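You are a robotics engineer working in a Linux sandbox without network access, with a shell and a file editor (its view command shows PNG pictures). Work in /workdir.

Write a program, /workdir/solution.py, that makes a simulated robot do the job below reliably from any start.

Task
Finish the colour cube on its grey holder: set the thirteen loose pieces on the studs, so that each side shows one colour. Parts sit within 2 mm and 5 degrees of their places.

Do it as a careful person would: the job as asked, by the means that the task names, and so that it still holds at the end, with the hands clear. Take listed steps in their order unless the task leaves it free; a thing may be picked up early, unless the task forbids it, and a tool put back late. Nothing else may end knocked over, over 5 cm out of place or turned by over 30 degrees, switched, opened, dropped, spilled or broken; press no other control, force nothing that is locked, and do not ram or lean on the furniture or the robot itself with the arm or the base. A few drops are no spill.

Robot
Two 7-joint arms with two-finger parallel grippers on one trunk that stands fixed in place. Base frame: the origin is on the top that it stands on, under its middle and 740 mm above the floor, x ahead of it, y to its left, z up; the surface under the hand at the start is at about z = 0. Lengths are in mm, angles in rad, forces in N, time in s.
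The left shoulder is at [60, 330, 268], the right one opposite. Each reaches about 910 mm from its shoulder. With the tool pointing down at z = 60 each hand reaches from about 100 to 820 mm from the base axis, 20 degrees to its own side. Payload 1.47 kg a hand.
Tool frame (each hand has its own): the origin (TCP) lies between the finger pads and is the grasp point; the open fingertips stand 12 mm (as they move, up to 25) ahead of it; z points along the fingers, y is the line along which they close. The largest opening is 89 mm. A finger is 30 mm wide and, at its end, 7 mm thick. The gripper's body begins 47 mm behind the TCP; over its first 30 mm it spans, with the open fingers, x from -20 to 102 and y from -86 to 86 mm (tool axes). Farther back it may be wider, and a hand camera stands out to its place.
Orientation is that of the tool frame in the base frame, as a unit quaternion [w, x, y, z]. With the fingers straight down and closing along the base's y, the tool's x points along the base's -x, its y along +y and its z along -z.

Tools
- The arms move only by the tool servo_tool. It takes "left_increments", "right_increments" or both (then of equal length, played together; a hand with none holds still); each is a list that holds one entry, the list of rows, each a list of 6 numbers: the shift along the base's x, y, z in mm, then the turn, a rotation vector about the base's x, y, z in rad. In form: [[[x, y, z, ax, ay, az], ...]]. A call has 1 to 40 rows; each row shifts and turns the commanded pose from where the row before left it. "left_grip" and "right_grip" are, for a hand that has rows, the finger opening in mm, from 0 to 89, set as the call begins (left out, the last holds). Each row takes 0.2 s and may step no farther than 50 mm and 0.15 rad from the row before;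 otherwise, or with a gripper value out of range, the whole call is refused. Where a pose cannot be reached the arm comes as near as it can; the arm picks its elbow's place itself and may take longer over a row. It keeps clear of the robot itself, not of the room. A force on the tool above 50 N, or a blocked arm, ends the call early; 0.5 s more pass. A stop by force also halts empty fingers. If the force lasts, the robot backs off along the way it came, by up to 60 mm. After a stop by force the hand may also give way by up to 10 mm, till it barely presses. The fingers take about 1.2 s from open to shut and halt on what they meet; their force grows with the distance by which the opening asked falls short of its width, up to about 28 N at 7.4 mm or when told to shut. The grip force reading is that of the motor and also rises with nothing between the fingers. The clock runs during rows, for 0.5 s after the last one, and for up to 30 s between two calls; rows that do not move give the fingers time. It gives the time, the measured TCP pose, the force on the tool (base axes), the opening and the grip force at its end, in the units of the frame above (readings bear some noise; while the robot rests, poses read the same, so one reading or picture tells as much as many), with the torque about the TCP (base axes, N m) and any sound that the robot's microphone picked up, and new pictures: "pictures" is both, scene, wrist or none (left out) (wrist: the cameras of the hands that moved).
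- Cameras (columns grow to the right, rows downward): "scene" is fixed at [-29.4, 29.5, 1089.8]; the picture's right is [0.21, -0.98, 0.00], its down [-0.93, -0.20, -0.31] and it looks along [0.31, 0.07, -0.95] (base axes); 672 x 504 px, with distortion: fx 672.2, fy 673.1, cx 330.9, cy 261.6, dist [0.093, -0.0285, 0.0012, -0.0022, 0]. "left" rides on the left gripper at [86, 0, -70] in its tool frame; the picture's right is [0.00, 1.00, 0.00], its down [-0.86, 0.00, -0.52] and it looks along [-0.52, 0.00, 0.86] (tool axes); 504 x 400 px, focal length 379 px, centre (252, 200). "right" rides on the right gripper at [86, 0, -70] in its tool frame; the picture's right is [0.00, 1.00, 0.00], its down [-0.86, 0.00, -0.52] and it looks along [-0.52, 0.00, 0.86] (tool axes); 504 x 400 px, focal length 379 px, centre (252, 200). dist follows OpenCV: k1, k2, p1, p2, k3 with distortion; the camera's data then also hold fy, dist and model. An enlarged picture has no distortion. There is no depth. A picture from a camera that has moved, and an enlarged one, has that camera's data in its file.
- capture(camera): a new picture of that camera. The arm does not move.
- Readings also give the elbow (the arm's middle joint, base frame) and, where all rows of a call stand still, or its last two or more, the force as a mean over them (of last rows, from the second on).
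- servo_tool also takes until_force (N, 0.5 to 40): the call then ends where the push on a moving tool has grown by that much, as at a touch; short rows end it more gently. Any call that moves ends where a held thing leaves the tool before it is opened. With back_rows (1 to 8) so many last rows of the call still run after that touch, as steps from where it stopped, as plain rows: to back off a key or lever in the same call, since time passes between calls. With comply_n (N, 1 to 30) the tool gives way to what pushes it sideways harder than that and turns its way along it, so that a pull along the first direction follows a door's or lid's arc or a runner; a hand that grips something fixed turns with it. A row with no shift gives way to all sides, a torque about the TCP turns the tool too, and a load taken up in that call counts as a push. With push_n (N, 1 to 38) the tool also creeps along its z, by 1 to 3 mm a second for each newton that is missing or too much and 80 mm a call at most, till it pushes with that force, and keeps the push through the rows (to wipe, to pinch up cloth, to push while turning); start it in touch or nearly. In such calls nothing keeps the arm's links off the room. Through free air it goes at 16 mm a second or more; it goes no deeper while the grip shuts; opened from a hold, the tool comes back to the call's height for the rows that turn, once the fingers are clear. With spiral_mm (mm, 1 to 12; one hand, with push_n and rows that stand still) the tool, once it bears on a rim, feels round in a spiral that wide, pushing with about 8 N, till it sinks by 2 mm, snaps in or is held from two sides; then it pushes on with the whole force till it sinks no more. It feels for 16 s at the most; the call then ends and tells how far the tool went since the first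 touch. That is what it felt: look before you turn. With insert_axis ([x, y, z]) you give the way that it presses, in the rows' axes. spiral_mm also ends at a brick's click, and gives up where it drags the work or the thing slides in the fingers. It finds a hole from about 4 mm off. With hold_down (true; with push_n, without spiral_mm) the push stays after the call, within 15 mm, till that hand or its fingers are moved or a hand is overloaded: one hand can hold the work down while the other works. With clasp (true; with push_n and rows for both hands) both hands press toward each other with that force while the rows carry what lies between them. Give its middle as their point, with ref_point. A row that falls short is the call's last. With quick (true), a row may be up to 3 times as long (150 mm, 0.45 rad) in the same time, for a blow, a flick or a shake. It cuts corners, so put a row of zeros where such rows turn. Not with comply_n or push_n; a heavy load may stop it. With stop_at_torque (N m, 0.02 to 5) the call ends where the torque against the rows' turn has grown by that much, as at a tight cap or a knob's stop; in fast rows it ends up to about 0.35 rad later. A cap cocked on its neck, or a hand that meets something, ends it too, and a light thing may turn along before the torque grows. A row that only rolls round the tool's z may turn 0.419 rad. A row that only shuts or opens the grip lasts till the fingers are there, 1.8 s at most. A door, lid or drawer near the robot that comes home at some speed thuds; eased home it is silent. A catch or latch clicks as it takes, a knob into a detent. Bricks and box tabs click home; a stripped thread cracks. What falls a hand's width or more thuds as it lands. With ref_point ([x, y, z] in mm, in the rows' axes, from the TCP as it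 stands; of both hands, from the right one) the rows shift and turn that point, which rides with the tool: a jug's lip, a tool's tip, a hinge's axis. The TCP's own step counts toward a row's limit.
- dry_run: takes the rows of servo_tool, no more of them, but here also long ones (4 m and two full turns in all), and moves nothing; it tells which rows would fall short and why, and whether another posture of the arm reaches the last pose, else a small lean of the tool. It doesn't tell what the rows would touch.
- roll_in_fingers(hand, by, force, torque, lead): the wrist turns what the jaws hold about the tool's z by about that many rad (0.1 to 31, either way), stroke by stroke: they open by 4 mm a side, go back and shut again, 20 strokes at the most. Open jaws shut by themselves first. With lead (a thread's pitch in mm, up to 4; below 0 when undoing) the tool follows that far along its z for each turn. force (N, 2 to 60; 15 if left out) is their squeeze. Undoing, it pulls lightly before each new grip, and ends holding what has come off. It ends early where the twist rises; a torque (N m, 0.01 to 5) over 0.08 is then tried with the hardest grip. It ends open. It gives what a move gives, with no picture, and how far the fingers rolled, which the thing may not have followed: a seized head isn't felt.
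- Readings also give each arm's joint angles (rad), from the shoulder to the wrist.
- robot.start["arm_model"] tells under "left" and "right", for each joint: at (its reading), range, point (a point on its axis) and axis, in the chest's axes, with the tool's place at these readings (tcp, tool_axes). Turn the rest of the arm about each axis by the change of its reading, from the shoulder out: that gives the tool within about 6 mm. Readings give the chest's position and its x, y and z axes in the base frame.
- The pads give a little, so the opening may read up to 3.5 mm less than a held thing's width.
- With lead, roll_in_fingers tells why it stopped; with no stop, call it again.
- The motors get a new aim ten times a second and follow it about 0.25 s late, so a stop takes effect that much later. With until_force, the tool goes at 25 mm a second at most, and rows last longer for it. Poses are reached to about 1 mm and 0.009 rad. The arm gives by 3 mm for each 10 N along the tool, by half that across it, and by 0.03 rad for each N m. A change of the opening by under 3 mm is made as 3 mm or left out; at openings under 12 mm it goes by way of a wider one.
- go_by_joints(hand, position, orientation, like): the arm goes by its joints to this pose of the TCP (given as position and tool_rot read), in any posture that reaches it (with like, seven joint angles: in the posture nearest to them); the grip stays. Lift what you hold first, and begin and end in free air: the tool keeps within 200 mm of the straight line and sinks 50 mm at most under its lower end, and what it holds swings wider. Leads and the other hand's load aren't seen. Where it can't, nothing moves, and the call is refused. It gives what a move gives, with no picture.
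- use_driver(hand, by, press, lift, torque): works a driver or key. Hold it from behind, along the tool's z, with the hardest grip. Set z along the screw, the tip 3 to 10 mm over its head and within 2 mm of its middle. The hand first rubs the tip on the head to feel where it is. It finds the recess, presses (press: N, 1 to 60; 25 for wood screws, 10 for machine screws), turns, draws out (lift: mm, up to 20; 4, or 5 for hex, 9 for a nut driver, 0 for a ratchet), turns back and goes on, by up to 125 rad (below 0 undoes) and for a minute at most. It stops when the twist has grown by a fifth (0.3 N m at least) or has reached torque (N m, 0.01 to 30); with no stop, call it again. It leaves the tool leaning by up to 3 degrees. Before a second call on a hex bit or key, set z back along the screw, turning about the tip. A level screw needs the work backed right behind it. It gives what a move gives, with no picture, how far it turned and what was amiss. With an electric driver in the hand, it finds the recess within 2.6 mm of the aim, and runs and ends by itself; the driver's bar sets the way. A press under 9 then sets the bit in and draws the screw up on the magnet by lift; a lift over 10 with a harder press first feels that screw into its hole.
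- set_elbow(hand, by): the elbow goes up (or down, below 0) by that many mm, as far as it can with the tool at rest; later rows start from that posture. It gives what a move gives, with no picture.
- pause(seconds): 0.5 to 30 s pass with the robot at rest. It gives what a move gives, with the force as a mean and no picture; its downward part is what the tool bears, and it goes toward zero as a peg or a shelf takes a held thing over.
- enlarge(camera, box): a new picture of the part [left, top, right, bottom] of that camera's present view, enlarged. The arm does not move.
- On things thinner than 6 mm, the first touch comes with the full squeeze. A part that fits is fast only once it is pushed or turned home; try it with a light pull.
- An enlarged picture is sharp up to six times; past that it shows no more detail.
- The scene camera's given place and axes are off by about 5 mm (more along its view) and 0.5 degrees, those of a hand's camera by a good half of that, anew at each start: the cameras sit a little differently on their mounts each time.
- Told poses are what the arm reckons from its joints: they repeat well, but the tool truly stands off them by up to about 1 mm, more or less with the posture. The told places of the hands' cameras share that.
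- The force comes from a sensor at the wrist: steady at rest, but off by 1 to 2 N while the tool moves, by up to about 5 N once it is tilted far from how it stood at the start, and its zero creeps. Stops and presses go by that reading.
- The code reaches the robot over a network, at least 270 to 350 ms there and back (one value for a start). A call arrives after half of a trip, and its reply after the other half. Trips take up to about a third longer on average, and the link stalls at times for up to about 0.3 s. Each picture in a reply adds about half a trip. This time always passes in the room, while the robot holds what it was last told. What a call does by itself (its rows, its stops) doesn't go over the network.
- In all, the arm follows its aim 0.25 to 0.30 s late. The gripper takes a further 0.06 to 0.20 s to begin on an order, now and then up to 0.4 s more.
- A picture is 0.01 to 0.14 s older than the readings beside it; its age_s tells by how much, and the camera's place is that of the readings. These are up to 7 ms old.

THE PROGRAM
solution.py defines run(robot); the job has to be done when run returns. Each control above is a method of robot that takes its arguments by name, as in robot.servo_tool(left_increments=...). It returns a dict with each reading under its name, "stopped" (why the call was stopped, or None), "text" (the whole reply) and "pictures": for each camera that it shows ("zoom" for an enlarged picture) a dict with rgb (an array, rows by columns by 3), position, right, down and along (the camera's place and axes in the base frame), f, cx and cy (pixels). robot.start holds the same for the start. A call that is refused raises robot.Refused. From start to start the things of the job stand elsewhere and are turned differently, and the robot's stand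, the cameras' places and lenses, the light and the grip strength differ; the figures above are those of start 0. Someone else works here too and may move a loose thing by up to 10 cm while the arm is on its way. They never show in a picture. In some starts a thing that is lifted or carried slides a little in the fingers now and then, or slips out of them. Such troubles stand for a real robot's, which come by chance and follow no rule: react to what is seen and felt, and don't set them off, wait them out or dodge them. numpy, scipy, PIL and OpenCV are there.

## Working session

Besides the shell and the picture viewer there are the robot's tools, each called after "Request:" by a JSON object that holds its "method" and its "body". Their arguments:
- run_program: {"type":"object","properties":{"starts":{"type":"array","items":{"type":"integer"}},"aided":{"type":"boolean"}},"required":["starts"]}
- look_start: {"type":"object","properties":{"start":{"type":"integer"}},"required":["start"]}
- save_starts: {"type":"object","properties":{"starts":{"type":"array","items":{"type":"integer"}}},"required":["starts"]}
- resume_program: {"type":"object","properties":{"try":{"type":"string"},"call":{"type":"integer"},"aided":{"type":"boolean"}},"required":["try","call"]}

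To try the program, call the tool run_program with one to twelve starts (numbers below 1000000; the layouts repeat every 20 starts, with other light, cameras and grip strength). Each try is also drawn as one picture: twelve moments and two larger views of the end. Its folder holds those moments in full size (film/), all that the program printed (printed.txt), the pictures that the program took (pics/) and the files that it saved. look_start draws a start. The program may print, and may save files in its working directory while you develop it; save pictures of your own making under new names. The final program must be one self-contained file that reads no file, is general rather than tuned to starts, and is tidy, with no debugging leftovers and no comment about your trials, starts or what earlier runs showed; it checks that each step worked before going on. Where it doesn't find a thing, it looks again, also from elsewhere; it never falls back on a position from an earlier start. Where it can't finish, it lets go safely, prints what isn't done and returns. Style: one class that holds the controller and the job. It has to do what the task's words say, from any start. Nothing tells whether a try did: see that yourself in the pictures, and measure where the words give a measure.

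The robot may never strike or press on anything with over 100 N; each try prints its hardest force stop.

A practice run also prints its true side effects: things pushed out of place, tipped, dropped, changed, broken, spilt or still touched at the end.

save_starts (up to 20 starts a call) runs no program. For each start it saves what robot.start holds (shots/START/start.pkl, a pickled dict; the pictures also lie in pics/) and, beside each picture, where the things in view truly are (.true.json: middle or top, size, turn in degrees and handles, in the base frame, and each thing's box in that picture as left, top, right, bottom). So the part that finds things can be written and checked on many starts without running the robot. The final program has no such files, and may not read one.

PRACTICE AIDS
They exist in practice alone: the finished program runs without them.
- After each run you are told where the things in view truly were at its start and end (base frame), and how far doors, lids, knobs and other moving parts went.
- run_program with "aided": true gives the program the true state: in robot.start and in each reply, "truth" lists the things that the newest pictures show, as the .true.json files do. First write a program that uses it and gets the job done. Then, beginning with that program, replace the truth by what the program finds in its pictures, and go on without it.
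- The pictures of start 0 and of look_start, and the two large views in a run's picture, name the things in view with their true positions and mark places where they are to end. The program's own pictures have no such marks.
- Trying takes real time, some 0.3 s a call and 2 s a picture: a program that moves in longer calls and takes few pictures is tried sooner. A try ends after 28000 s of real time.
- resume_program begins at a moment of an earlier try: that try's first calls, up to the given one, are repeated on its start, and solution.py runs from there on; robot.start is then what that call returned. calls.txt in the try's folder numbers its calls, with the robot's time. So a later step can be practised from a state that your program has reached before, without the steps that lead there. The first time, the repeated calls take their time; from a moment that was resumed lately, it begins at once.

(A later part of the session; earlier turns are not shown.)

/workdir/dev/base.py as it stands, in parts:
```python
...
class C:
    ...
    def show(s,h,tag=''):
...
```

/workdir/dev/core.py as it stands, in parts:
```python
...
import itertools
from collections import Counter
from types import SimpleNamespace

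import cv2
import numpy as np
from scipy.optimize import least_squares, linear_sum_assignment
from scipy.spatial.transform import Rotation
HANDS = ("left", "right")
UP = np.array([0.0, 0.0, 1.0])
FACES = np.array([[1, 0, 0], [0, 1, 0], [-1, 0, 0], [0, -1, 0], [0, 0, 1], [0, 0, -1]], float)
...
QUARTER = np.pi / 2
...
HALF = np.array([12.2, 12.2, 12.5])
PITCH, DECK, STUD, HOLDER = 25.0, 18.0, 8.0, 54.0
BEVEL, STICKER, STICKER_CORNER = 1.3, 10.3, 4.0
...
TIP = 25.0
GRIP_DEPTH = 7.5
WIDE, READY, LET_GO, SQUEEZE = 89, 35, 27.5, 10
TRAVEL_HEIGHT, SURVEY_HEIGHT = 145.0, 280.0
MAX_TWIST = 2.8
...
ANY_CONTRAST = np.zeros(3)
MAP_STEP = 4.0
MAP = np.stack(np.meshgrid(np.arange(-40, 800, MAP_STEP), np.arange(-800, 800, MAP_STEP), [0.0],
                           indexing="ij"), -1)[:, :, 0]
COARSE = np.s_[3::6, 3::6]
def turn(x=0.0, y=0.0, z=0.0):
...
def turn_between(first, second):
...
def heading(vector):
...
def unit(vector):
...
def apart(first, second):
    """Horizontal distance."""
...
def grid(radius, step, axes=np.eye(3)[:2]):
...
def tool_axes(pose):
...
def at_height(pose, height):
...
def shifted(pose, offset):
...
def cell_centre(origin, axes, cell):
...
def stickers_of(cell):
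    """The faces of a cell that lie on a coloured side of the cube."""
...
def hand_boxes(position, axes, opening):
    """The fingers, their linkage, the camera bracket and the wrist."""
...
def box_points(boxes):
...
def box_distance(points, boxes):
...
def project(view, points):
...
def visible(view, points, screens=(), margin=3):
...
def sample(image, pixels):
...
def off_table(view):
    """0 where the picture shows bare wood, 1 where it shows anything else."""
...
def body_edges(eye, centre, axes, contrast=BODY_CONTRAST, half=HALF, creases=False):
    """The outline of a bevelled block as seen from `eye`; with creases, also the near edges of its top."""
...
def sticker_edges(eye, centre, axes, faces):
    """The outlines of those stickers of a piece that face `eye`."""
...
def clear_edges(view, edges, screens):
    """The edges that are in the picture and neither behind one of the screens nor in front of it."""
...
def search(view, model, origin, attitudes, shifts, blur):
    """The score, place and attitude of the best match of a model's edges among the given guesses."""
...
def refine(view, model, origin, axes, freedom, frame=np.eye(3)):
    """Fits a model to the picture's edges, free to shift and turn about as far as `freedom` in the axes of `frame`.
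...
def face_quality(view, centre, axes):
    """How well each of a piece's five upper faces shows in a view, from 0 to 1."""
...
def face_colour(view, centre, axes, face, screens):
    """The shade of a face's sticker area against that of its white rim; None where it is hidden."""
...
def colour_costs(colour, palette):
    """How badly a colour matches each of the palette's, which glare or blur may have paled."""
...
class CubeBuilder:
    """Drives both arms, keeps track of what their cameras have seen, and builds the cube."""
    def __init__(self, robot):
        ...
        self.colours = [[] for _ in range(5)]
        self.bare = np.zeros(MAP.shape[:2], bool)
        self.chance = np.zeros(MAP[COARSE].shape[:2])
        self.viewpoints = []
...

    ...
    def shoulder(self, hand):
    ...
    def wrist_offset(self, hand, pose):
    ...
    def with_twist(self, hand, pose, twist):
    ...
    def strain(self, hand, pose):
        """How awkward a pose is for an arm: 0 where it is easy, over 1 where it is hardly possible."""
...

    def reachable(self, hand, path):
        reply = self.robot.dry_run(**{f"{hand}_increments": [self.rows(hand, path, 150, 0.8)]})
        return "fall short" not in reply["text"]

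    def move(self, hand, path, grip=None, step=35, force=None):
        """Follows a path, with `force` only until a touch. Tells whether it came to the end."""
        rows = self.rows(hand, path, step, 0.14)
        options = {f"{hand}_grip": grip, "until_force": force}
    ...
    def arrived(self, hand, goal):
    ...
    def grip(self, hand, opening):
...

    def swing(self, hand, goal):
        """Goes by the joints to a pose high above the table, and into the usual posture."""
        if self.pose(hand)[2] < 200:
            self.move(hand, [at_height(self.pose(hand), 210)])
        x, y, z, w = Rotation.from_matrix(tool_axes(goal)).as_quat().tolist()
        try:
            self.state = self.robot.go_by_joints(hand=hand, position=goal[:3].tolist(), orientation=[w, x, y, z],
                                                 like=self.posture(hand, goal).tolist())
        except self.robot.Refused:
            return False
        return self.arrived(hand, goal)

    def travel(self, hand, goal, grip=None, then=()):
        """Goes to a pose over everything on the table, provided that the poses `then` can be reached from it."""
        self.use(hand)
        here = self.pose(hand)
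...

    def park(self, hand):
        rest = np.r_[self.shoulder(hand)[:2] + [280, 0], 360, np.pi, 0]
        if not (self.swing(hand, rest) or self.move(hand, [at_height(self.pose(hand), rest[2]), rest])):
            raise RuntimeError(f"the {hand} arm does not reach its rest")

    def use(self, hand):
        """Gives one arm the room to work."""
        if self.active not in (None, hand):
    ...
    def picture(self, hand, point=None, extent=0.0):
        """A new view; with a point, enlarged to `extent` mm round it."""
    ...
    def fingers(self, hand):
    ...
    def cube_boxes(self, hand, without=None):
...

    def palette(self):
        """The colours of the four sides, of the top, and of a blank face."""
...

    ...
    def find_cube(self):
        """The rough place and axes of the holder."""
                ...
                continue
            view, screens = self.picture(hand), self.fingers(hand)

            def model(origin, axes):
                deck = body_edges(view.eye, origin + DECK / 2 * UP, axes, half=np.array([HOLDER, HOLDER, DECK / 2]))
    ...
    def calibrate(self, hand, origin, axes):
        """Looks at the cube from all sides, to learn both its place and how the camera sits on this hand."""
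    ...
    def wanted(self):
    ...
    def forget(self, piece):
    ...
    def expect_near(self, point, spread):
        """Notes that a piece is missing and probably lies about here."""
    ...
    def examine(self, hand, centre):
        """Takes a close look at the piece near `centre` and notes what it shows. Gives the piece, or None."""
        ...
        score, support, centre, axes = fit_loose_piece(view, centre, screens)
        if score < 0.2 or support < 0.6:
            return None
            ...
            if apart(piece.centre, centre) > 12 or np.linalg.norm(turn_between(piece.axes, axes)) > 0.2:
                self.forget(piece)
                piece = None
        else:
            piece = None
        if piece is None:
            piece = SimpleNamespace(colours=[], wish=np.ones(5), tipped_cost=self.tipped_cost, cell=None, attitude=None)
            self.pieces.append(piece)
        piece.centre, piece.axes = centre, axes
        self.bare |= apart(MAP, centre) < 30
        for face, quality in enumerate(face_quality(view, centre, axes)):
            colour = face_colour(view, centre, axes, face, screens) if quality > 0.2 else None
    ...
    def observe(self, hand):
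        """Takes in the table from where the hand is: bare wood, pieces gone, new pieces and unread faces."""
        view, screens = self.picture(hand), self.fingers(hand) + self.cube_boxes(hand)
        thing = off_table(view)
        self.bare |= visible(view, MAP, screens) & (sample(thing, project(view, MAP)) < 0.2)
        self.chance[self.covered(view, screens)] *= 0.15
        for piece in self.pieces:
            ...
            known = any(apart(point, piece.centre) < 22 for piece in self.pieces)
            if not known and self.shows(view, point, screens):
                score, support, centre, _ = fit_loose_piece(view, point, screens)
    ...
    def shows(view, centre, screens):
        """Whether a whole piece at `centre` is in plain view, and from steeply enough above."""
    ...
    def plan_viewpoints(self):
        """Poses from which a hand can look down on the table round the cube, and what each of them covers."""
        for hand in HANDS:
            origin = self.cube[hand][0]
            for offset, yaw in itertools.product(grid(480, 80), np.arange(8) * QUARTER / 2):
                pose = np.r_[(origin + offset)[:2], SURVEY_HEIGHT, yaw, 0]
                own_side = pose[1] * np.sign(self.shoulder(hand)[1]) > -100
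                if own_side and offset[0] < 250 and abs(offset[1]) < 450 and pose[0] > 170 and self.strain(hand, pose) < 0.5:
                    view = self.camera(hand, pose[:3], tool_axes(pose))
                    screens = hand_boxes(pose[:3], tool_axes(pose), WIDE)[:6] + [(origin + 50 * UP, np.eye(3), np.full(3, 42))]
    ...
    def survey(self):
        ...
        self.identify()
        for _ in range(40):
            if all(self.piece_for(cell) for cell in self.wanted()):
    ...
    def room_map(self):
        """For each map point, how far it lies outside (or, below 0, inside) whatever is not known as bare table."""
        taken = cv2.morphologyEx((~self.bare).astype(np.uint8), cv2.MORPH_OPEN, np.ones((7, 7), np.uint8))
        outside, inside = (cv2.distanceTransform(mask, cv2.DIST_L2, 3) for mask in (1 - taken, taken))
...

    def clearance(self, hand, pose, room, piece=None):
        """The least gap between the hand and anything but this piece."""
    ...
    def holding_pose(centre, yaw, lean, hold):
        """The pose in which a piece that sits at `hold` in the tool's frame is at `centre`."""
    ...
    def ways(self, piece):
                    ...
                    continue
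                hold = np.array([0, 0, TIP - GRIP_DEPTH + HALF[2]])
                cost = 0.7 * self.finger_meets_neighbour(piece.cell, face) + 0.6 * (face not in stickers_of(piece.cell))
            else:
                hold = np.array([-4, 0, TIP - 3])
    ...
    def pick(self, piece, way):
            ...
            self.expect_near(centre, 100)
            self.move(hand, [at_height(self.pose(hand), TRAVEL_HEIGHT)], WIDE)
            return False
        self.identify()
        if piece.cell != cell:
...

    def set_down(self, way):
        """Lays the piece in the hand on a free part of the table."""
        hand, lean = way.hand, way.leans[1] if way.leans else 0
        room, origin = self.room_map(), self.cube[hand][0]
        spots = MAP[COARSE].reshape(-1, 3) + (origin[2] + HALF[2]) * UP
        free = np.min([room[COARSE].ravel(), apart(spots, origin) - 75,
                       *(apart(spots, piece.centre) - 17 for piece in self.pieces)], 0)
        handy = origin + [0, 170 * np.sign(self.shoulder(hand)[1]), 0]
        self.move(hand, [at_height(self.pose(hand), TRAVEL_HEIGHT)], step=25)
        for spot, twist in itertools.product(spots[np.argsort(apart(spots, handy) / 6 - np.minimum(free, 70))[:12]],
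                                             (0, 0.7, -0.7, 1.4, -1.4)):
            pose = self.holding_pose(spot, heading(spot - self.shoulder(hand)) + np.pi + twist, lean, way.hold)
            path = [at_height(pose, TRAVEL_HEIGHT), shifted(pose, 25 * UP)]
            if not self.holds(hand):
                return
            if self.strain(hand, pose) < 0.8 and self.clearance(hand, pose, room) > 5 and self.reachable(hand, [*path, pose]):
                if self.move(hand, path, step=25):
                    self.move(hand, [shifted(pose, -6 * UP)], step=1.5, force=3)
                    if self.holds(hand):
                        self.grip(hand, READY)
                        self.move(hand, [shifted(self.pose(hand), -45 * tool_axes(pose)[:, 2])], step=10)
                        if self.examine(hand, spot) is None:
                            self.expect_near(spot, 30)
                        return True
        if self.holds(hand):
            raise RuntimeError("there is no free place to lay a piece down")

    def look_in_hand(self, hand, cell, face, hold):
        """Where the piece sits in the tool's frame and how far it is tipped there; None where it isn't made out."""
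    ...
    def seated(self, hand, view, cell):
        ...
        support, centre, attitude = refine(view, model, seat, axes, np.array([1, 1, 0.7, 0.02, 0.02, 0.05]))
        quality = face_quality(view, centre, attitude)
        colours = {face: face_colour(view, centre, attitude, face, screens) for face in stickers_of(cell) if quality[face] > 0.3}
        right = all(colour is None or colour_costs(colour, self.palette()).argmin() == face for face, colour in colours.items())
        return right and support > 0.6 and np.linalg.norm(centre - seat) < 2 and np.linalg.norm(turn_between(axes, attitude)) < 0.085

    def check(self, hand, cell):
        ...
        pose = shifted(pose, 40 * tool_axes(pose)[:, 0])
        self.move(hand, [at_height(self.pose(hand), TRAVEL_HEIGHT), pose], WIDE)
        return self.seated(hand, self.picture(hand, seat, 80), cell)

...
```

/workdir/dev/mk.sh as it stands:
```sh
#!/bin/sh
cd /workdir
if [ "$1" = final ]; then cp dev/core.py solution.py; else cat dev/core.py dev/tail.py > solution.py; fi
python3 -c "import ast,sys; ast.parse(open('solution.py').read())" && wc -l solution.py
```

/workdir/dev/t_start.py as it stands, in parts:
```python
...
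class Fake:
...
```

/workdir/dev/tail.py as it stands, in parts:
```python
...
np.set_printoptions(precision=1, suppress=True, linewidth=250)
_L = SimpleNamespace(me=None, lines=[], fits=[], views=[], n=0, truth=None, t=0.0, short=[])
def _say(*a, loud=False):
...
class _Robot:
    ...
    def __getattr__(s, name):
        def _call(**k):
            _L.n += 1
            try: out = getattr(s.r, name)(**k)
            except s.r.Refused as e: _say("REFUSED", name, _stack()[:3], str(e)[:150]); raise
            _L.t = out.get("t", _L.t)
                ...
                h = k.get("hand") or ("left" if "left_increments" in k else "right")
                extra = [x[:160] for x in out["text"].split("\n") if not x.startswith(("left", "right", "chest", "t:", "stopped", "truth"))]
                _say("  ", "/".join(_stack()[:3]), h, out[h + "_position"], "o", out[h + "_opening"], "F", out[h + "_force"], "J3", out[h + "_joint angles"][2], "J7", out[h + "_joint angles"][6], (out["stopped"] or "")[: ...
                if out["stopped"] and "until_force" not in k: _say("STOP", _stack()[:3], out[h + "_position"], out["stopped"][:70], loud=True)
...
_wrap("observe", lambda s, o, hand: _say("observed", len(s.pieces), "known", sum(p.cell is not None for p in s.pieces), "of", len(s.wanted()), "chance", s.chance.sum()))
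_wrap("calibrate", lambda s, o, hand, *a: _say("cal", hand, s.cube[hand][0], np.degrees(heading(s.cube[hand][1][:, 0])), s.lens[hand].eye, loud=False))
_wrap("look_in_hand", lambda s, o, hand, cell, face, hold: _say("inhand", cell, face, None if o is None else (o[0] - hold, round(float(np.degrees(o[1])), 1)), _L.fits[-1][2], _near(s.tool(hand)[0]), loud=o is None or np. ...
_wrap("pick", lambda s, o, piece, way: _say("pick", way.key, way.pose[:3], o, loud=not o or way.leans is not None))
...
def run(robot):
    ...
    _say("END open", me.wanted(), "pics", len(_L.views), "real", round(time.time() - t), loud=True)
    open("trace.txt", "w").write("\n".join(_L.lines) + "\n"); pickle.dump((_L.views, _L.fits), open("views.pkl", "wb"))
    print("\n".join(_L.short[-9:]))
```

View /workdir/view/a.png

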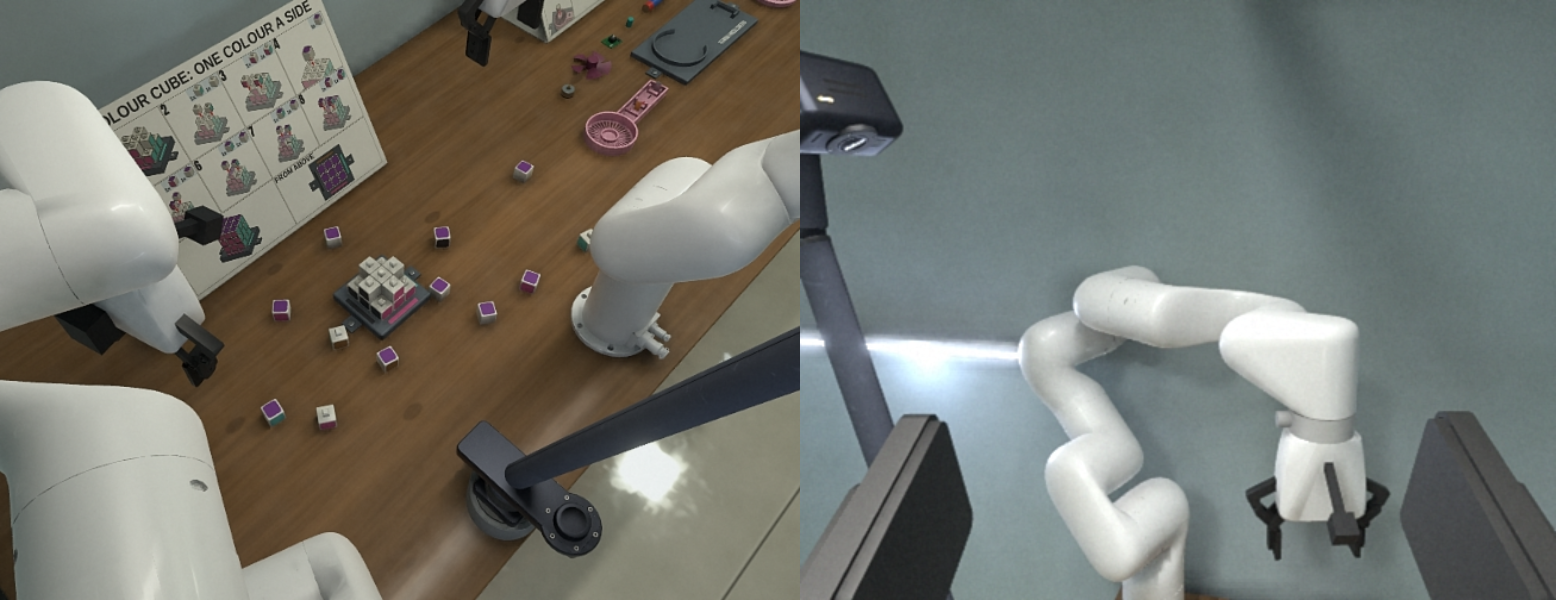

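```bash
cd /workdir && python3 - <<'E'
import pickle,numpy as np,json,sys
sys.path.insert(0,'dev')
from core import *
np.set_printoptions(precision=0,suppress=True,linewidth=200)
def arm(S,hand,angles):
    model=S['arm_model'][hand]
    P=np.array(model['point']+[model['tcp']],float)+S['chest position']; V=np.array(model['axis']+model['tool_axes'],float)
    for k in reversed(range(7)):
        j=turn(*unit(V[k])*(angles[k]-model['at'][k])); P[k+1:]=P[k]+(P[k+1:]-P[k])@j.T; V[k+1:]=V[k+1:]@j.T
    return P,V
for s in range(20):
    S=pickle.load(open(f'shots/{s}/start.pkl','rb'))
    T=json.load(open(f'shots/{s}/pics/000_scene.true.json'))['things']
    if s==0: print(T[0], {t['name'] for t in T})
    lf=[t for t in T if 'leaflet' in t['name']]; key='middle' if 'middle' in T[0] else 'centre'
    P,V=arm(S,'left',S['left_joint angles'])
    ps=np.array([t[key] for t in T if 'piece' in t['name']])
    print(s,'leaflet',lf[0][key] if lf else None,'Lhand',np.array(S['left_position']),'env',round(P[3,1]+150*V[3,1]+50*np.sqrt(1-V[3,1]**2)),'piece y',ps[:,1].min(),ps[:,1].max(),len(ps),'nearest to Lbase',apart(ps,[60,330]).min().round(),'R',apart(ps,[60,-330]).min().round())
S=pickle.load(open(f'shots/1/start.pkl','rb'))
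P,V=arm(S,'left',[0.36, -0.756, 0.051, 2.384, 0.026, 1.511, -0.918]); print(P,V[3]*100)
E
```

```text
{'name': 'studded piece', 'centre': [311.0, -48.0, 17.0], 'size': [24.0, 24.0, 33.0], 'yaw': -98.0, 'tilt': 0, 'foot_top_z': [0.0, 33.0], 'box': [409, 271, 428, 292]} {'edge piece', 'studded piece', 'corner piece', 'cube leaflet', 'tennis ball', 'plain piece'}
0 leaflet [633.0, 90.0, 133.0] Lhand [328. 214. 361.] env 637 piece y -196.0 484.0 13 nearest to Lbase 157.0 R 305.0
1 leaflet [633.0, -110.0, 133.0] Lhand [377. 110. 310.] env 526 piece y -466.0 265.0 13 nearest to Lbase 287.0 R 137.0
2 leaflet [583.0, 40.0, 133.0] Lhand [386. 406. 342.] env 403 piece y -233.0 382.0 13 nearest to Lbase 154.0 R 221.0
3 leaflet [617.0, -69.0, 133.0] Lhand [354. 168. 370.] env 556 piece y -296.0 243.0 12 nearest to Lbase 262.0 R 264.0
4 leaflet [588.0, -99.0, 133.0] Lhand [462.  15. 338.] env 430 piece y -411.0 282.0 11 nearest to Lbase 388.0 R 224.0
5 leaflet [634.0, 7.0, 133.0] Lhand [416. 204. 292.] env 610 piece y -322.0 297.0 13 nearest to Lbase 260.0 R 256.0
6 leaflet [633.0, 90.0, 133.0] Lhand [391. 247. 338.] env 632 piece y -275.0 397.0 13 nearest to Lbase 273.0 R 269.0
7 leaflet [580.0, 47.0, 133.0] Lhand [410. 214. 269.] env 538 piece y -252.0 222.0 11 nearest to Lbase 248.0 R 296.0
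8 leaflet [633.0, -10.0, 133.0] Lhand [379. 266. 328.] env 597 piece y -269.0 345.0 13 nearest to Lbase 227.0 R 119.0
9 leaflet [583.0, -155.0, 133.0] Lhand [390.  39. 282.] env 463 piece y -336.0 130.0 13 nearest to Lbase 289.0 R 134.0
10 leaflet [627.0, -8.0, 133.0] Lhand [404. 226. 269.] env 653 piece y -254.0 375.0 13 nearest to Lbase 124.0 R 185.0
11 leaflet [533.0, -60.0, 133.0] Lhand [374. 115. 344.] env 525 piece y -228.0 322.0 11 nearest to Lbase 150.0 R 256.0
12 leaflet [633.0, 4.0, 133.0] Lhand [366. 138. 331.] env 538 piece y -332.0 245.0 13 nearest to Lbase 326.0 R 179.0
13 leaflet [633.0, -60.0, 133.0] Lhand [432. 165. 285.] env 535 piece y -393.0 269.0 13 nearest to Lbase 218.0 R 144.0
14 leaflet [583.0, -10.0, 133.0] Lhand [380.  95. 313.] env 499 piece y -273.0 320.0 13 nearest to Lbase 206.0 R 270.0
15 leaflet [575.0, -28.0, 133.0] Lhand [417. 200. 321.] env 531 piece y -401.0 277.0 13 nearest to Lbase 176.0 R 196.0
16 leaflet [625.0, 22.0, 133.0] Lhand [366. 284. 363.] env 611 piece y -330.0 344.0 13 nearest to Lbase 122.0 R 115.0
17 leaflet [621.0, -44.0, 133.0] Lhand [318.  35. 378.] env 486 piece y -362.0 237.0 13 nearest to Lbase 211.0 R 139.0
18 leaflet [633.0, -60.0, 133.0] Lhand [373. 118. 336.] env 524 piece y -279.0 269.0 12 nearest to Lbase 199.0 R 282.0
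19 leaflet [583.0, 40.0, 133.0] Lhand [397. 238. 303.] env 643 piece y -335.0 316.0 12 nearest to Lbase 177.0 R 160.0
[[  60.  330.  268.]
 [  60.  330.  268.]
 [-128.  401.  481.]
 [ -93.  385.  517.]
 [ 225.  249.  574.]
 [ 225.  249.  574.]
 [ 296.  220.  478.]
 [ 297.  222.  328.]] [39. 92.  3.]
```

```bash
cd /workdir && cp dev/core.py dev/core_v1.py && python3 - <<'E'
import re
s=open('dev/core.py').read()
def rep(a,b,n=1):
    global s
    assert s.count(a)==n,(s.count(a),a)
    s=s.replace(a,b)
def method(name,new):
    """replace a whole method"""
    global s
    m=re.search(r'(    @staticmethod\n)?    def %s\(.*?(?=\n\n    (?:def |@|# )|\n\n\n)'%name,s,re.S); assert m,name
    s=s[:m.start()]+new.strip('\n')+s[m.end():]

rep("from scipy.optimize import","from scipy.ndimage import maximum_filter1d\nfrom scipy.optimize import")
rep("PITCH, DECK, STUD, HOLDER = 25.0, 18.0, 8.0, 54.0","PITCH, DECK, STUD, HOLDER, EAR = 25.0, 18.0, 8.0, 54.0, 77.0")
rep("TRAVEL_HEIGHT, SURVEY_HEIGHT = 145.0, 280.0","CARRY_HEIGHT, TRAVEL_HEIGHT, SWING_HEIGHT, SURVEY_HEIGHT = 85.0, 145.0, 225.0, 280.0")
rep("        self.bare = np.zeros(MAP.shape[:2], bool)\n","        self.free = np.zeros((2, *MAP.shape[:2]), bool)\n")
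method('rows','''
    def waypoints(self, hand, path, step, swing):
        """Poses along a path, from the present one on, turning the way that keeps the wrist off its stop."""
        path = [self.with_twist(hand, pose, self.twist(hand, pose)) for pose in [self.pose(hand), *path]]
        poses = path[:1]
        for start, end in zip(path, path[1:]):
            change = end - start
            count = int(max(np.linalg.norm(change[:3]) / step, np.abs(change[3:]).sum() / swing)) + 1
            poses += list(np.linspace(start, end, count + 1)[1:])
        return poses

    def rows(self, hand, path, step, swing):
        frames = [self.aim[hand]] + [(pose[:3], tool_axes(pose)) for pose in self.waypoints(hand, path, step, swing)[1:]]
        return [[*(end[0] - start[0]).tolist(), *turn_between(start[1], end[1]).tolist()]
                for start, end in zip(frames, frames[1:])]

    def joints(self, hand, angles):
        """For these joint angles, a point on each joint's axis and then the TCP; and the joints' and the tool's axes."""
        model = self.robot.start["arm_model"][hand]
        points = np.array([*model["point"], model["tcp"]], float) + self.robot.start["chest position"]
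        axes = unit(np.array([*model["axis"], *model["tool_axes"]], float))
        for k in reversed(range(7)):
            joint = turn(*axes[k] * (angles[k] - model["at"][k]))
            points[k:], axes[k:] = points[k] + (points[k:] - points[k]) @ joint.T, axes[k:] @ joint.T
        return points, axes

    def forecast(self, hand, path):
        """The joint angles through which an arm follows a path."""
        postures = [np.array(self.state[f"{hand}_joint angles"])]
        for pose in self.waypoints(hand, path, 35, 0.14)[1:]:
            points, axes = self.joints(hand, postures[-1])
            jacobian = np.c_[np.cross(axes[:7], points[7] - points[:7]), 200 * axes[:7]].T
            error = np.r_[pose[:3] - points[7], 200 * turn_between(axes[7:].T, tool_axes(pose))]
            postures.append(postures[-1] + np.linalg.lstsq(jacobian, error, rcond=1e-2)[0])
        return postures

    def spares_wall(self, hand, postures):
        """Whether the elbow, whose housing juts out to the left, stays over table that was seen to be free."""
        reaches = []
        for angles in postures:
            points, axes = self.joints(hand, angles)
            reaches.append(points[3, 1] + 150 * axes[3, 1] + 50 * np.linalg.norm(axes[3, ::2]))
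        wall = MAP[0, self.free[0].sum(0) > 10, 1].max(initial=self.shoulder("left")[1])
        return max(reaches) < max(wall - 30, reaches[0] + 3)
''')
method('reachable','''
    def reachable(self, hand, path):
        if not self.spares_wall(hand, self.forecast(hand, path)):
            return False
        rows = self.rows(hand, path, 150, 0.8)
        return "fall short" not in self.robot.dry_run(**{f"{hand}_increments": [rows[:40]]})["text"]
''')
method('posture','''
    def elbow_offset(self, hand, pose, elbow):
        """How far the elbow stands to the left of the line from shoulder to wrist."""
        return (elbow - self.shoulder(hand)) @ unit(np.cross(UP, self.wrist_offset(hand, pose)))

    def posture(self, hand, pose, offset):
        """Joint angles that reach a pose with the elbow up, at that offset."""
        def misfit(angles):
            points, axes = self.joints(hand, angles)
            return np.r_[points[7] - pose[:3], 200 * turn_between(axes[7:].T, tool_axes(pose)),
                         0.2 * (self.elbow_offset(hand, pose, points[3]) - offset), 5 * angles[2]]

        side = -np.sign(self.shoulder(hand)[1])
        guess = [side * heading(self.wrist_offset(hand, pose)), 0, 0, 2, 0, 1, -side * self.twist(hand, pose)]
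        return least_squares(misfit, guess).x
''')
method('swing','''
    def swing(self, hand, goal):
        """Goes by the joints to a pose high above the table, into the most upright posture that spares the wall."""
        if self.pose(hand)[2] < SWING_HEIGHT - 5:
            self.move(hand, [at_height(self.pose(hand), SWING_HEIGHT)])
        x, y, z, w = Rotation.from_matrix(tool_axes(goal)).as_quat().tolist()
        for offset in (0, -50, -95):
            angles = self.posture(hand, goal, offset)
            if self.spares_wall(hand, np.linspace(self.state[f"{hand}_joint angles"], angles, 12)):
                with suppress(self.robot.Refused):
                    self.state = self.robot.go_by_joints(hand=hand, position=goal[:3].tolist(),
                                                         orientation=[w, x, y, z], like=angles.tolist())
                    return self.arrived(hand, goal)
        return False
''')
rep("from collections import Counter\n","from collections import Counter\nfrom contextlib import suppress\n")
method('travel','''
    def route(self, hand, goal, hold):
        """A straight way to a pose, each stretch high enough to clear all below; with a piece at `hold`, no higher."""
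        room, ladder = self.room_map(), np.arange(TRAVEL_HEIGHT if hold is None else CARRY_HEIGHT, SWING_HEIGHT, 10)
        poses = self.waypoints(hand, [at_height(goal, self.pose(hand)[2])], 30, 0.27)
        heights = [next((z for z in ladder if self.clearance(hand, at_height(pose, z), room, hold=hold) > 12), SWING_HEIGHT)
                   for pose in poses]
        return [*map(at_height, poses, maximum_filter1d(heights, 3)), goal]

    def travel(self, hand, goal, grip=None, then=(), hold=None):
        """Goes to a pose over everything on the table, provided that the poses `then` can be reached from it."""
        self.use(hand)
        path = self.route(hand, goal, hold)
        astray = hold is None and abs(self.elbow_offset(hand, self.pose(hand), self.state[f"{hand}_elbow"])) > 110
        if astray or not self.reachable(hand, [*path, *then]):
            path = [goal]
            if not (self.swing(hand, at_height(goal, SWING_HEIGHT)) and self.reachable(hand, [*path, *then])):
                return False
        return self.move(hand, path, grip, 40 if hold is None else 32)
''')
method('park','''
    def park(self, hand):
        rest = np.r_[self.shoulder(hand)[:2] + [300, 0], 360, np.pi, 0]
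        aside = np.r_[self.shoulder(hand)[:2] * [1, 0.6] + [400, 0], 360, np.pi, 0]
        if not (self.swing(hand, rest) or self.swing(hand, aside) and self.swing(hand, rest)):
            raise RuntimeError(f"the {hand} arm does not reach its rest")
''')
rep('''    def palette(self):''','''    def on_holder(self, hand, centre):
        """Whether a piece that lay on the table here would have to overlap the holder or its ears."""
        origin, axes = self.cube[hand]
        boxes = [(origin, axes, np.array(half)) for half in ([HOLDER, HOLDER, 99], [HALF[0], EAR, 99])]
        return box_distance(centre[None], boxes)[0] < 7

    def overview(self, hand):
        """A view, what hides parts of it, and where it shows no wood. Notes the room above the wood as free."""
        view, screens = self.picture(hand), self.fingers(hand) + (self.cube_boxes(hand) if hand in self.cube else [])
        thing = off_table(view)
        for free, points in zip(self.free, (MAP, MAP + 30 * UP)):
            free |= visible(view, points, screens) & (sample(thing, project(view, points)) < 0.2)
        return view, screens, thing

    def palette(self):''')
rep('''            view, screens = self.picture(hand), self.fingers(hand)

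            def model(origin, axes):''','''            view, screens, _ = self.overview(hand)

            def model(origin, axes):''')
rep("if score < 0.2 or support < 0.6:","if score < 0.2 or support < 0.6 or self.on_holder(hand, centre):")
rep("piece = SimpleNamespace(colours=[], wish=np.ones(5), tipped_cost=self.tipped_cost, cell=None, attitude=None)",
    "piece = SimpleNamespace(colours=[], wish=np.ones(5), trust=0, tipped_cost=self.tipped_cost, cell=None)")
rep("        piece.centre, piece.axes = centre, axes\n        self.bare |= apart(MAP, centre) < 30\n","        piece.centre, piece.axes, piece.trust = centre, axes, min(piece.trust + support, 2)\n        self.free |= apart(MAP, centre) < 30\n")
rep('''        view, screens = self.picture(hand), self.fingers(hand) + self.cube_boxes(hand)
        thing = off_table(view)
        self.bare |= visible(view, MAP, screens) & (sample(thing, project(view, MAP)) < 0.2)
''','''        view, screens, thing = self.overview(hand)
''')
rep('''                self.forget(piece)
                self.expect_near(piece.centre, 100)
            elif self.shows(view, piece.centre, screens):
                quality = face_quality(view, piece.centre, piece.axes)
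                if piece.cell is None and quality @ piece.wish > 0.15:
                    self.examine(hand, piece.centre)
                piece.wish *= 1 - 0.8 * quality
''','''                piece.trust = 0
            elif self.shows(view, piece.centre, screens):
                quality = face_quality(view, piece.centre, piece.axes)
                if piece.cell is None and quality @ piece.wish > 0.15 and self.examine(hand, piece.centre) is None:
                    piece.trust -= 0.8
                piece.wish *= 1 - 0.8 * quality
            if piece.trust <= 0:
                self.forget(piece)
                self.expect_near(piece.centre, 100)
''')
rep("if not known and self.shows(view, point, screens):","if not known and self.shows(view, point, screens) and not self.on_holder(hand, point):")
rep("(~self.bare).astype(np.uint8)","(~self.free.all(0)).astype(np.uint8)")
method('clearance','''
    def clearance(self, hand, pose, room, piece=None, hold=None):
        """The least gap between the hand, with what it has at `hold`, and anything but this piece."""
        origin, axes = self.cube[hand]
        height = DECK + PITCH * (3 if len(self.wanted()) < 9 else 2 + STUD / PITCH)
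        boxes = [(origin, axes, np.array([38, 38, height])), (origin, axes, np.array([HOLDER, HOLDER, DECK]))]
        boxes += [(other.centre, other.axes, HALF + [0, 0, 4]) for other in self.pieces
                  if other is not piece and apart(other.centre, pose) < 200]
        tool = tool_axes(pose)
        points = box_points(hand_boxes(pose[:3], tool, READY) + ([] if hold is None else [(pose[:3] + tool @ hold, tool, HALF)]))
        unknown = sample(room, (points - MAP[0, 0])[:, 1::-1] / MAP_STEP) + 0.4 * points[:, 2]
        return min(box_distance(points, boxes).min(), unknown.min())
''')
rep('''                hold = np.array([0, 0, TIP - GRIP_DEPTH + HALF[2]])
                cost = 0.7 * self.finger_meets_neighbour(piece.cell, face) + 0.6 * (face not in stickers_of(piece.cell))
''','''                cell = piece.cell
                inward = 0 if cell[0] and cell[1] else -4 * FACES[face] @ cell
                hold = np.array([inward, 0, TIP - GRIP_DEPTH + HALF[2]])
                unmarked = (face not in stickers_of(cell)) * (2.0 if cell[2] == 1 else 0.4)
                cost = 0.9 * self.finger_meets_neighbour(cell, face) + unmarked
''')
method('set_down','''
    def set_down(self, way):
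        """Lays the piece in the hand on a free part of the table. Tells whether it stayed in the hand till then."""
        hand, lean = way.hand, way.leans[1] if way.leans else 0
        room, origin = self.room_map(), self.cube[hand][0]
        spots = MAP[COARSE].reshape(-1, 3) + (origin[2] + HALF[2]) * UP
        free = np.min([room[COARSE].ravel(), apart(spots, origin) - 75,
                       *(apart(spots, piece.centre) - 17 for piece in self.pieces)], 0)
        handy = origin + [0, 170 * np.sign(self.shoulder(hand)[1]), 0]
        for spot, twist in itertools.product(spots[np.argsort(apart(spots, handy) / 6 - np.minimum(free, 70))[:20]],
                                             (0, 0.7, -0.7, 1.4, -1.4)):
            pose = self.holding_pose(spot, heading(spot - self.shoulder(hand)) + np.pi + twist, lean, way.hold)
            if (self.holds(hand) and self.strain(hand, pose) < 0.8 and self.clearance(hand, pose, room) > 5
                    and self.travel(hand, shifted(pose, 20 * UP), then=[pose], hold=way.hold)):
                self.move(hand, [shifted(pose, -6 * UP)], step=1.5, force=3)
                if self.holds(hand):
                    self.grip(hand, READY)
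                    self.move(hand, [shifted(self.pose(hand), -45 * tool_axes(pose)[:, 2])], step=10)
                    if self.examine(hand, spot) is None:
                        self.expect_near(spot, 30)
                    return True
        if self.holds(hand):
            raise RuntimeError("there is no free place to lay a piece down")
        return False
''')
method('look_in_hand','''
    def look_in_hand(self, hand, cell, face, hold, tilt):
        """Where the piece sits in the tool's frame and how far it is tipped there, given where it was last.

        Gives None where it isn't made out or doesn't show the colours that it should.
        """
        position, tool = self.tool(hand)
        view, screens = self.picture(hand, position + tool @ hold, 46), self.fingers(hand)

        def model(centre, axes):
            edges = [body_edges(view.eye, centre, axes, ANY_CONTRAST), sticker_edges(view.eye, centre, axes, stickers_of(cell))]
            return clear_edges(view, np.concatenate(edges), screens)

        upright = tool @ np.array([FACES[face], np.cross(-UP, FACES[face]), -UP])
        freedom = np.array([2, 0.7, 2, 0.01, 0.08, 0.01])
        support, centre, axes = refine(view, model, position + tool @ hold, turn(*tool[:, 1] * tilt) @ upright, freedom, tool)
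        if support < 0.75:
            attitudes = [turn(*tool[:, 1] * tilt) @ upright for tilt in np.radians(np.arange(-21, 22, 3))]
            _, centre, axes = search(view, model, position + tool @ hold, attitudes, grid(8, 0.5, tool.T[::2]), 0.4)
            support, centre, axes = refine(view, model, centre, axes, freedom, tool)
        if support < 0.6 or not self.colours_match(view, centre, axes, cell, screens):
            return None
        return (centre - position) @ tool, turn_between(upright, axes) @ tool[:, 1]

    def colours_match(self, view, centre, axes, cell, screens):
        """Whether no sticker in view has clearly another colour than the piece for this cell should show."""
        for face in stickers_of(cell):
            colour = face_colour(view, centre, axes, face, screens) if face_quality(view, centre, axes)[face] > 0.3 else None
            if colour is not None:
                costs = colour_costs(colour, self.palette())
                if costs[face] > costs.min() + 4:
                    return False
        return True
''')
method('place','''
    def lower(self, cell, way, hold, tilt):
        """Brings the piece down onto its stud from above, looking at it on the way. Tells whether it may be let go."""
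        hand, (origin, axes) = way.hand, self.cube[way.hand]
        seat, yaw = cell_centre(origin, axes, cell), heading(-axes @ FACES[way.face])
        aside, ready = 2.0 * axes @ [cell[0], cell[1], 0], seat + (STUD + 3) * UP

        def go(centre, **options):
            return self.move(hand, [self.holding_pose(centre, yaw, -tilt * (abs(tilt) > 0.05), hold)], **options)

        if not (go(seat + aside + (PITCH + 5) * UP, step=10) and go(ready + aside, step=3, force=3)):
            return False
        go(ready, step=1)
        grasp = self.look_in_hand(hand, cell, way.face, hold, tilt) if self.holds(hand) else None
        if grasp is None or np.linalg.norm(grasp[0] - hold) > 1.5 or abs(grasp[1] - tilt) > 0.06:
            return False
        position, tool = self.tool(hand)
        error = (ready - position - tool @ hold) * [1, 1, 0]
        if np.linalg.norm(error) > 1:
            self.move(hand, [shifted(self.pose(hand), 0.5 * error)])
        self.move(hand, [shifted(self.pose(hand), -(STUD + 4) * UP)], step=1, force=3)
        position, tool = self.tool(hand)
        short, depth = (position + tool @ hold - seat)[2], TIP + HALF[2] - hold[2]
        return self.holds(hand) and short < (max(depth, STUD) + 2 if self.finger_meets_neighbour(cell, way.face) else STUD - 0.5)

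    def place(self, cell, way):
        """Carries the piece in the hand to its cell and lets it go on the stud. Tells whether it got so far."""
        hand, (origin, axes) = way.hand, self.cube[way.hand]
        above = cell_centre(origin, axes, cell) + 2.0 * axes @ [cell[0], cell[1], 0] + (PITCH + STUD + 5) * UP
        above = self.holding_pose(above, heading(-axes @ FACES[way.face]), 0, way.hold)
        if not self.travel(hand, above, then=[shifted(above, -40 * UP)], hold=way.hold):
            return False
        grasp = way.hold, 0.0
        for _ in range(3):
            grasp = self.look_in_hand(hand, cell, way.face, *grasp) if self.holds(hand) else None
            if grasp is None or np.abs(grasp[0] - way.hold).max() > 4 or abs(grasp[1]) > 0.15:
                return False
            if self.lower(cell, way, *grasp):
                self.grip(hand, LET_GO)
                self.move(hand, [shifted(self.pose(hand), 15 * UP)], step=5)
                return True
            self.move(hand, [at_height(self.pose(hand), above[2])], step=5)
        return False
''')
rep('''        quality = face_quality(view, centre, attitude)
        colours = {face: face_colour(view, centre, attitude, face, screens) for face in stickers_of(cell) if quality[face] > 0.3}
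        right = all(colour is None or colour_costs(colour, self.palette()).argmin() == face for face, colour in colours.items())
''','''        right = self.colours_match(view, centre, attitude, cell, screens)
''')
rep("        self.move(hand, [at_height(self.pose(hand), TRAVEL_HEIGHT), pose], WIDE)\n","        self.move(hand, [at_height(self.pose(hand), TRAVEL_HEIGHT)], WIDE)\n        self.travel(hand, pose)\n")
rep('''        for hand in HANDS:
            self.park(hand)
        origin, axes = self.find_cube()
        for hand in reversed(HANDS):
            self.calibrate(hand, origin, axes)
        self.bare |= apart(MAP, origin) < 90
''','''        self.move("left", [np.r_[self.pose("left")[:3], QUARTER, 0]])
        self.overview("left")
        for hand in HANDS:
            self.park(hand)
        origin, axes = self.find_cube()
        self.free |= apart(MAP, origin) < 120
        for hand in reversed(HANDS):
            self.calibrate(hand, origin, axes)
''')
rep("for _ in range(40):","for _ in range(20):")
open('dev/core.py','w').write(s)

t=open('dev/tail.py').read()
t=t.replace("t=0.0, short=[])","t=0.0, short=[], moves=[], last=None)")
t=t.replace('''                extra = [x[:160]''','''                _L.moves.append(dict(n=_L.n, name=name, hand=h, k=k, before=(_L.last or s.start)[h + "_joint angles"], after=out[h + "_joint angles"], stopped=out["stopped"], pos=out[h + "_position"], who=_stack()[:4])); _L.last = out
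                extra = [x[:160]''')
t=t.replace('"J3", out[h + "_joint angles"][2], "J7", out[h + "_joint angles"][6], (out["stopped"] or "")[:200]','(out["stopped"] or "")[:90]')
t=t.replace('"stopped", "truth"))]','"stopped", "truth", "stops so"))]')
t=t.replace('lambda s, o, hand, cell, face, hold: _say("inhand"','lambda s, o, hand, cell, face, hold, tilt: _say("inhand"')
t=t.replace('''pickle.dump((_L.views, _L.fits), open("views.pkl", "wb"))''','''pickle.dump((_L.views, _L.fits), open("views.pkl", "wb")); pickle.dump((_L.moves, me.free, {k: v for k, v in robot.start.items() if k != "pictures"}), open("moves.pkl", "wb"))''')
t=t.replace('''_wrap("calibrate"''','''_wrap("overview", lambda s, o, hand: _say("   wall", MAP[0, s.free[0].sum(0) > 10, 1].max(initial=0)))
_wrap("spares_wall", lambda s, o, hand, p: o or _say("   wall veto", _stack()[:4]))
_wrap("calibrate"''')
t=t.replace('''            _L.n += 1
''','''            _L.n += 1
            if _L.n == 900: raise RuntimeError("call budget")
''')
open('dev/tail.py','w').write(t)
E
sh dev/mk.sh && python3 - <<'E'
import sys,pickle,time; sys.path.insert(0,'/workdir/dev')
from core import *
np.set_printoptions(precision=2,suppress=True,linewidth=200)
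for s,cy in ((1,-110),(9,-110),(4,-60),(11,-60),(13,-60),(18,-60),(3,-10),(10,-10),(0,90),(16,40),(19,40)):
    S=pickle.load(open(f'/workdir/shots/{s}/start.pkl','rb'))
    me=CubeBuilder(SimpleNamespace(start=S))
    def env(q):
        P,V=me.joints('left',q); return P[3,1]+150*V[3,1]+50*np.linalg.norm(V[3,::2])
    t=time.time()
    F=me.forecast('left',[np.r_[me.pose('left')[:3],QUARTER,0]]); e=[env(q) for q in F]
    rest=np.array([360,330,360,np.pi,0])
    print(s,'wall',cy+655,'turn',round(e[0]),round(max(e)),[round(max(env(q) for q in np.linspace(F[-1],me.posture('left',rest,o),12))) for o in (0,-50,-95)],me.posture('left',rest,-95),round(time.time()-t,2))
E
```

```text
1204 solution.py
1 wall 545 turn 526 526 [522, 517, 515] [-0.58 -0.66  0.38  2.19  0.23  1.58 -0.27] 0.06
9 wall 545 turn 463 463 [496, 484, 479] [-0.58 -0.66  0.38  2.19  0.23  1.58 -0.27] 0.06
4 wall 595 turn 430 430 [493, 480, 475] [-0.58 -0.66  0.38  2.19  0.23  1.58 -0.27] 0.06
11 wall 595 turn 525 525 [519, 514, 513] [-0.58 -0.66  0.38  2.19  0.23  1.58 -0.27] 0.06
13 wall 595 turn 535 535 [532, 528, 526] [-0.58 -0.66  0.38  2.19  0.23  1.58 -0.27] 0.06
18 wall 595 turn 524 524 [515, 510, 509] [-0.58 -0.66  0.39  2.19  0.23  1.58 -0.27] 0.06
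3 wall 645 turn 556 556 [526, 526, 526] [-0.58 -0.66  0.38  2.19  0.23  1.58 -0.27] 0.06
10 wall 645 turn 653 653 [628, 628, 628] [-0.58 -0.66  0.39  2.19  0.23  1.58 -0.27] 0.06
0 wall 745 turn 637 637 [598, 598, 598] [-0.58 -0.66  0.39  2.19  0.23  1.58 -0.27] 0.06
16 wall 695 turn 611 611 [554, 554, 554] [-0.58 -0.66  0.39  2.19  0.23  1.58 -0.27] 0.06
19 wall 695 turn 643 643 [601, 601, 601] [-0.58 -0.66  0.38  2.19  0.23  1.58 -0.27] 0.06
```

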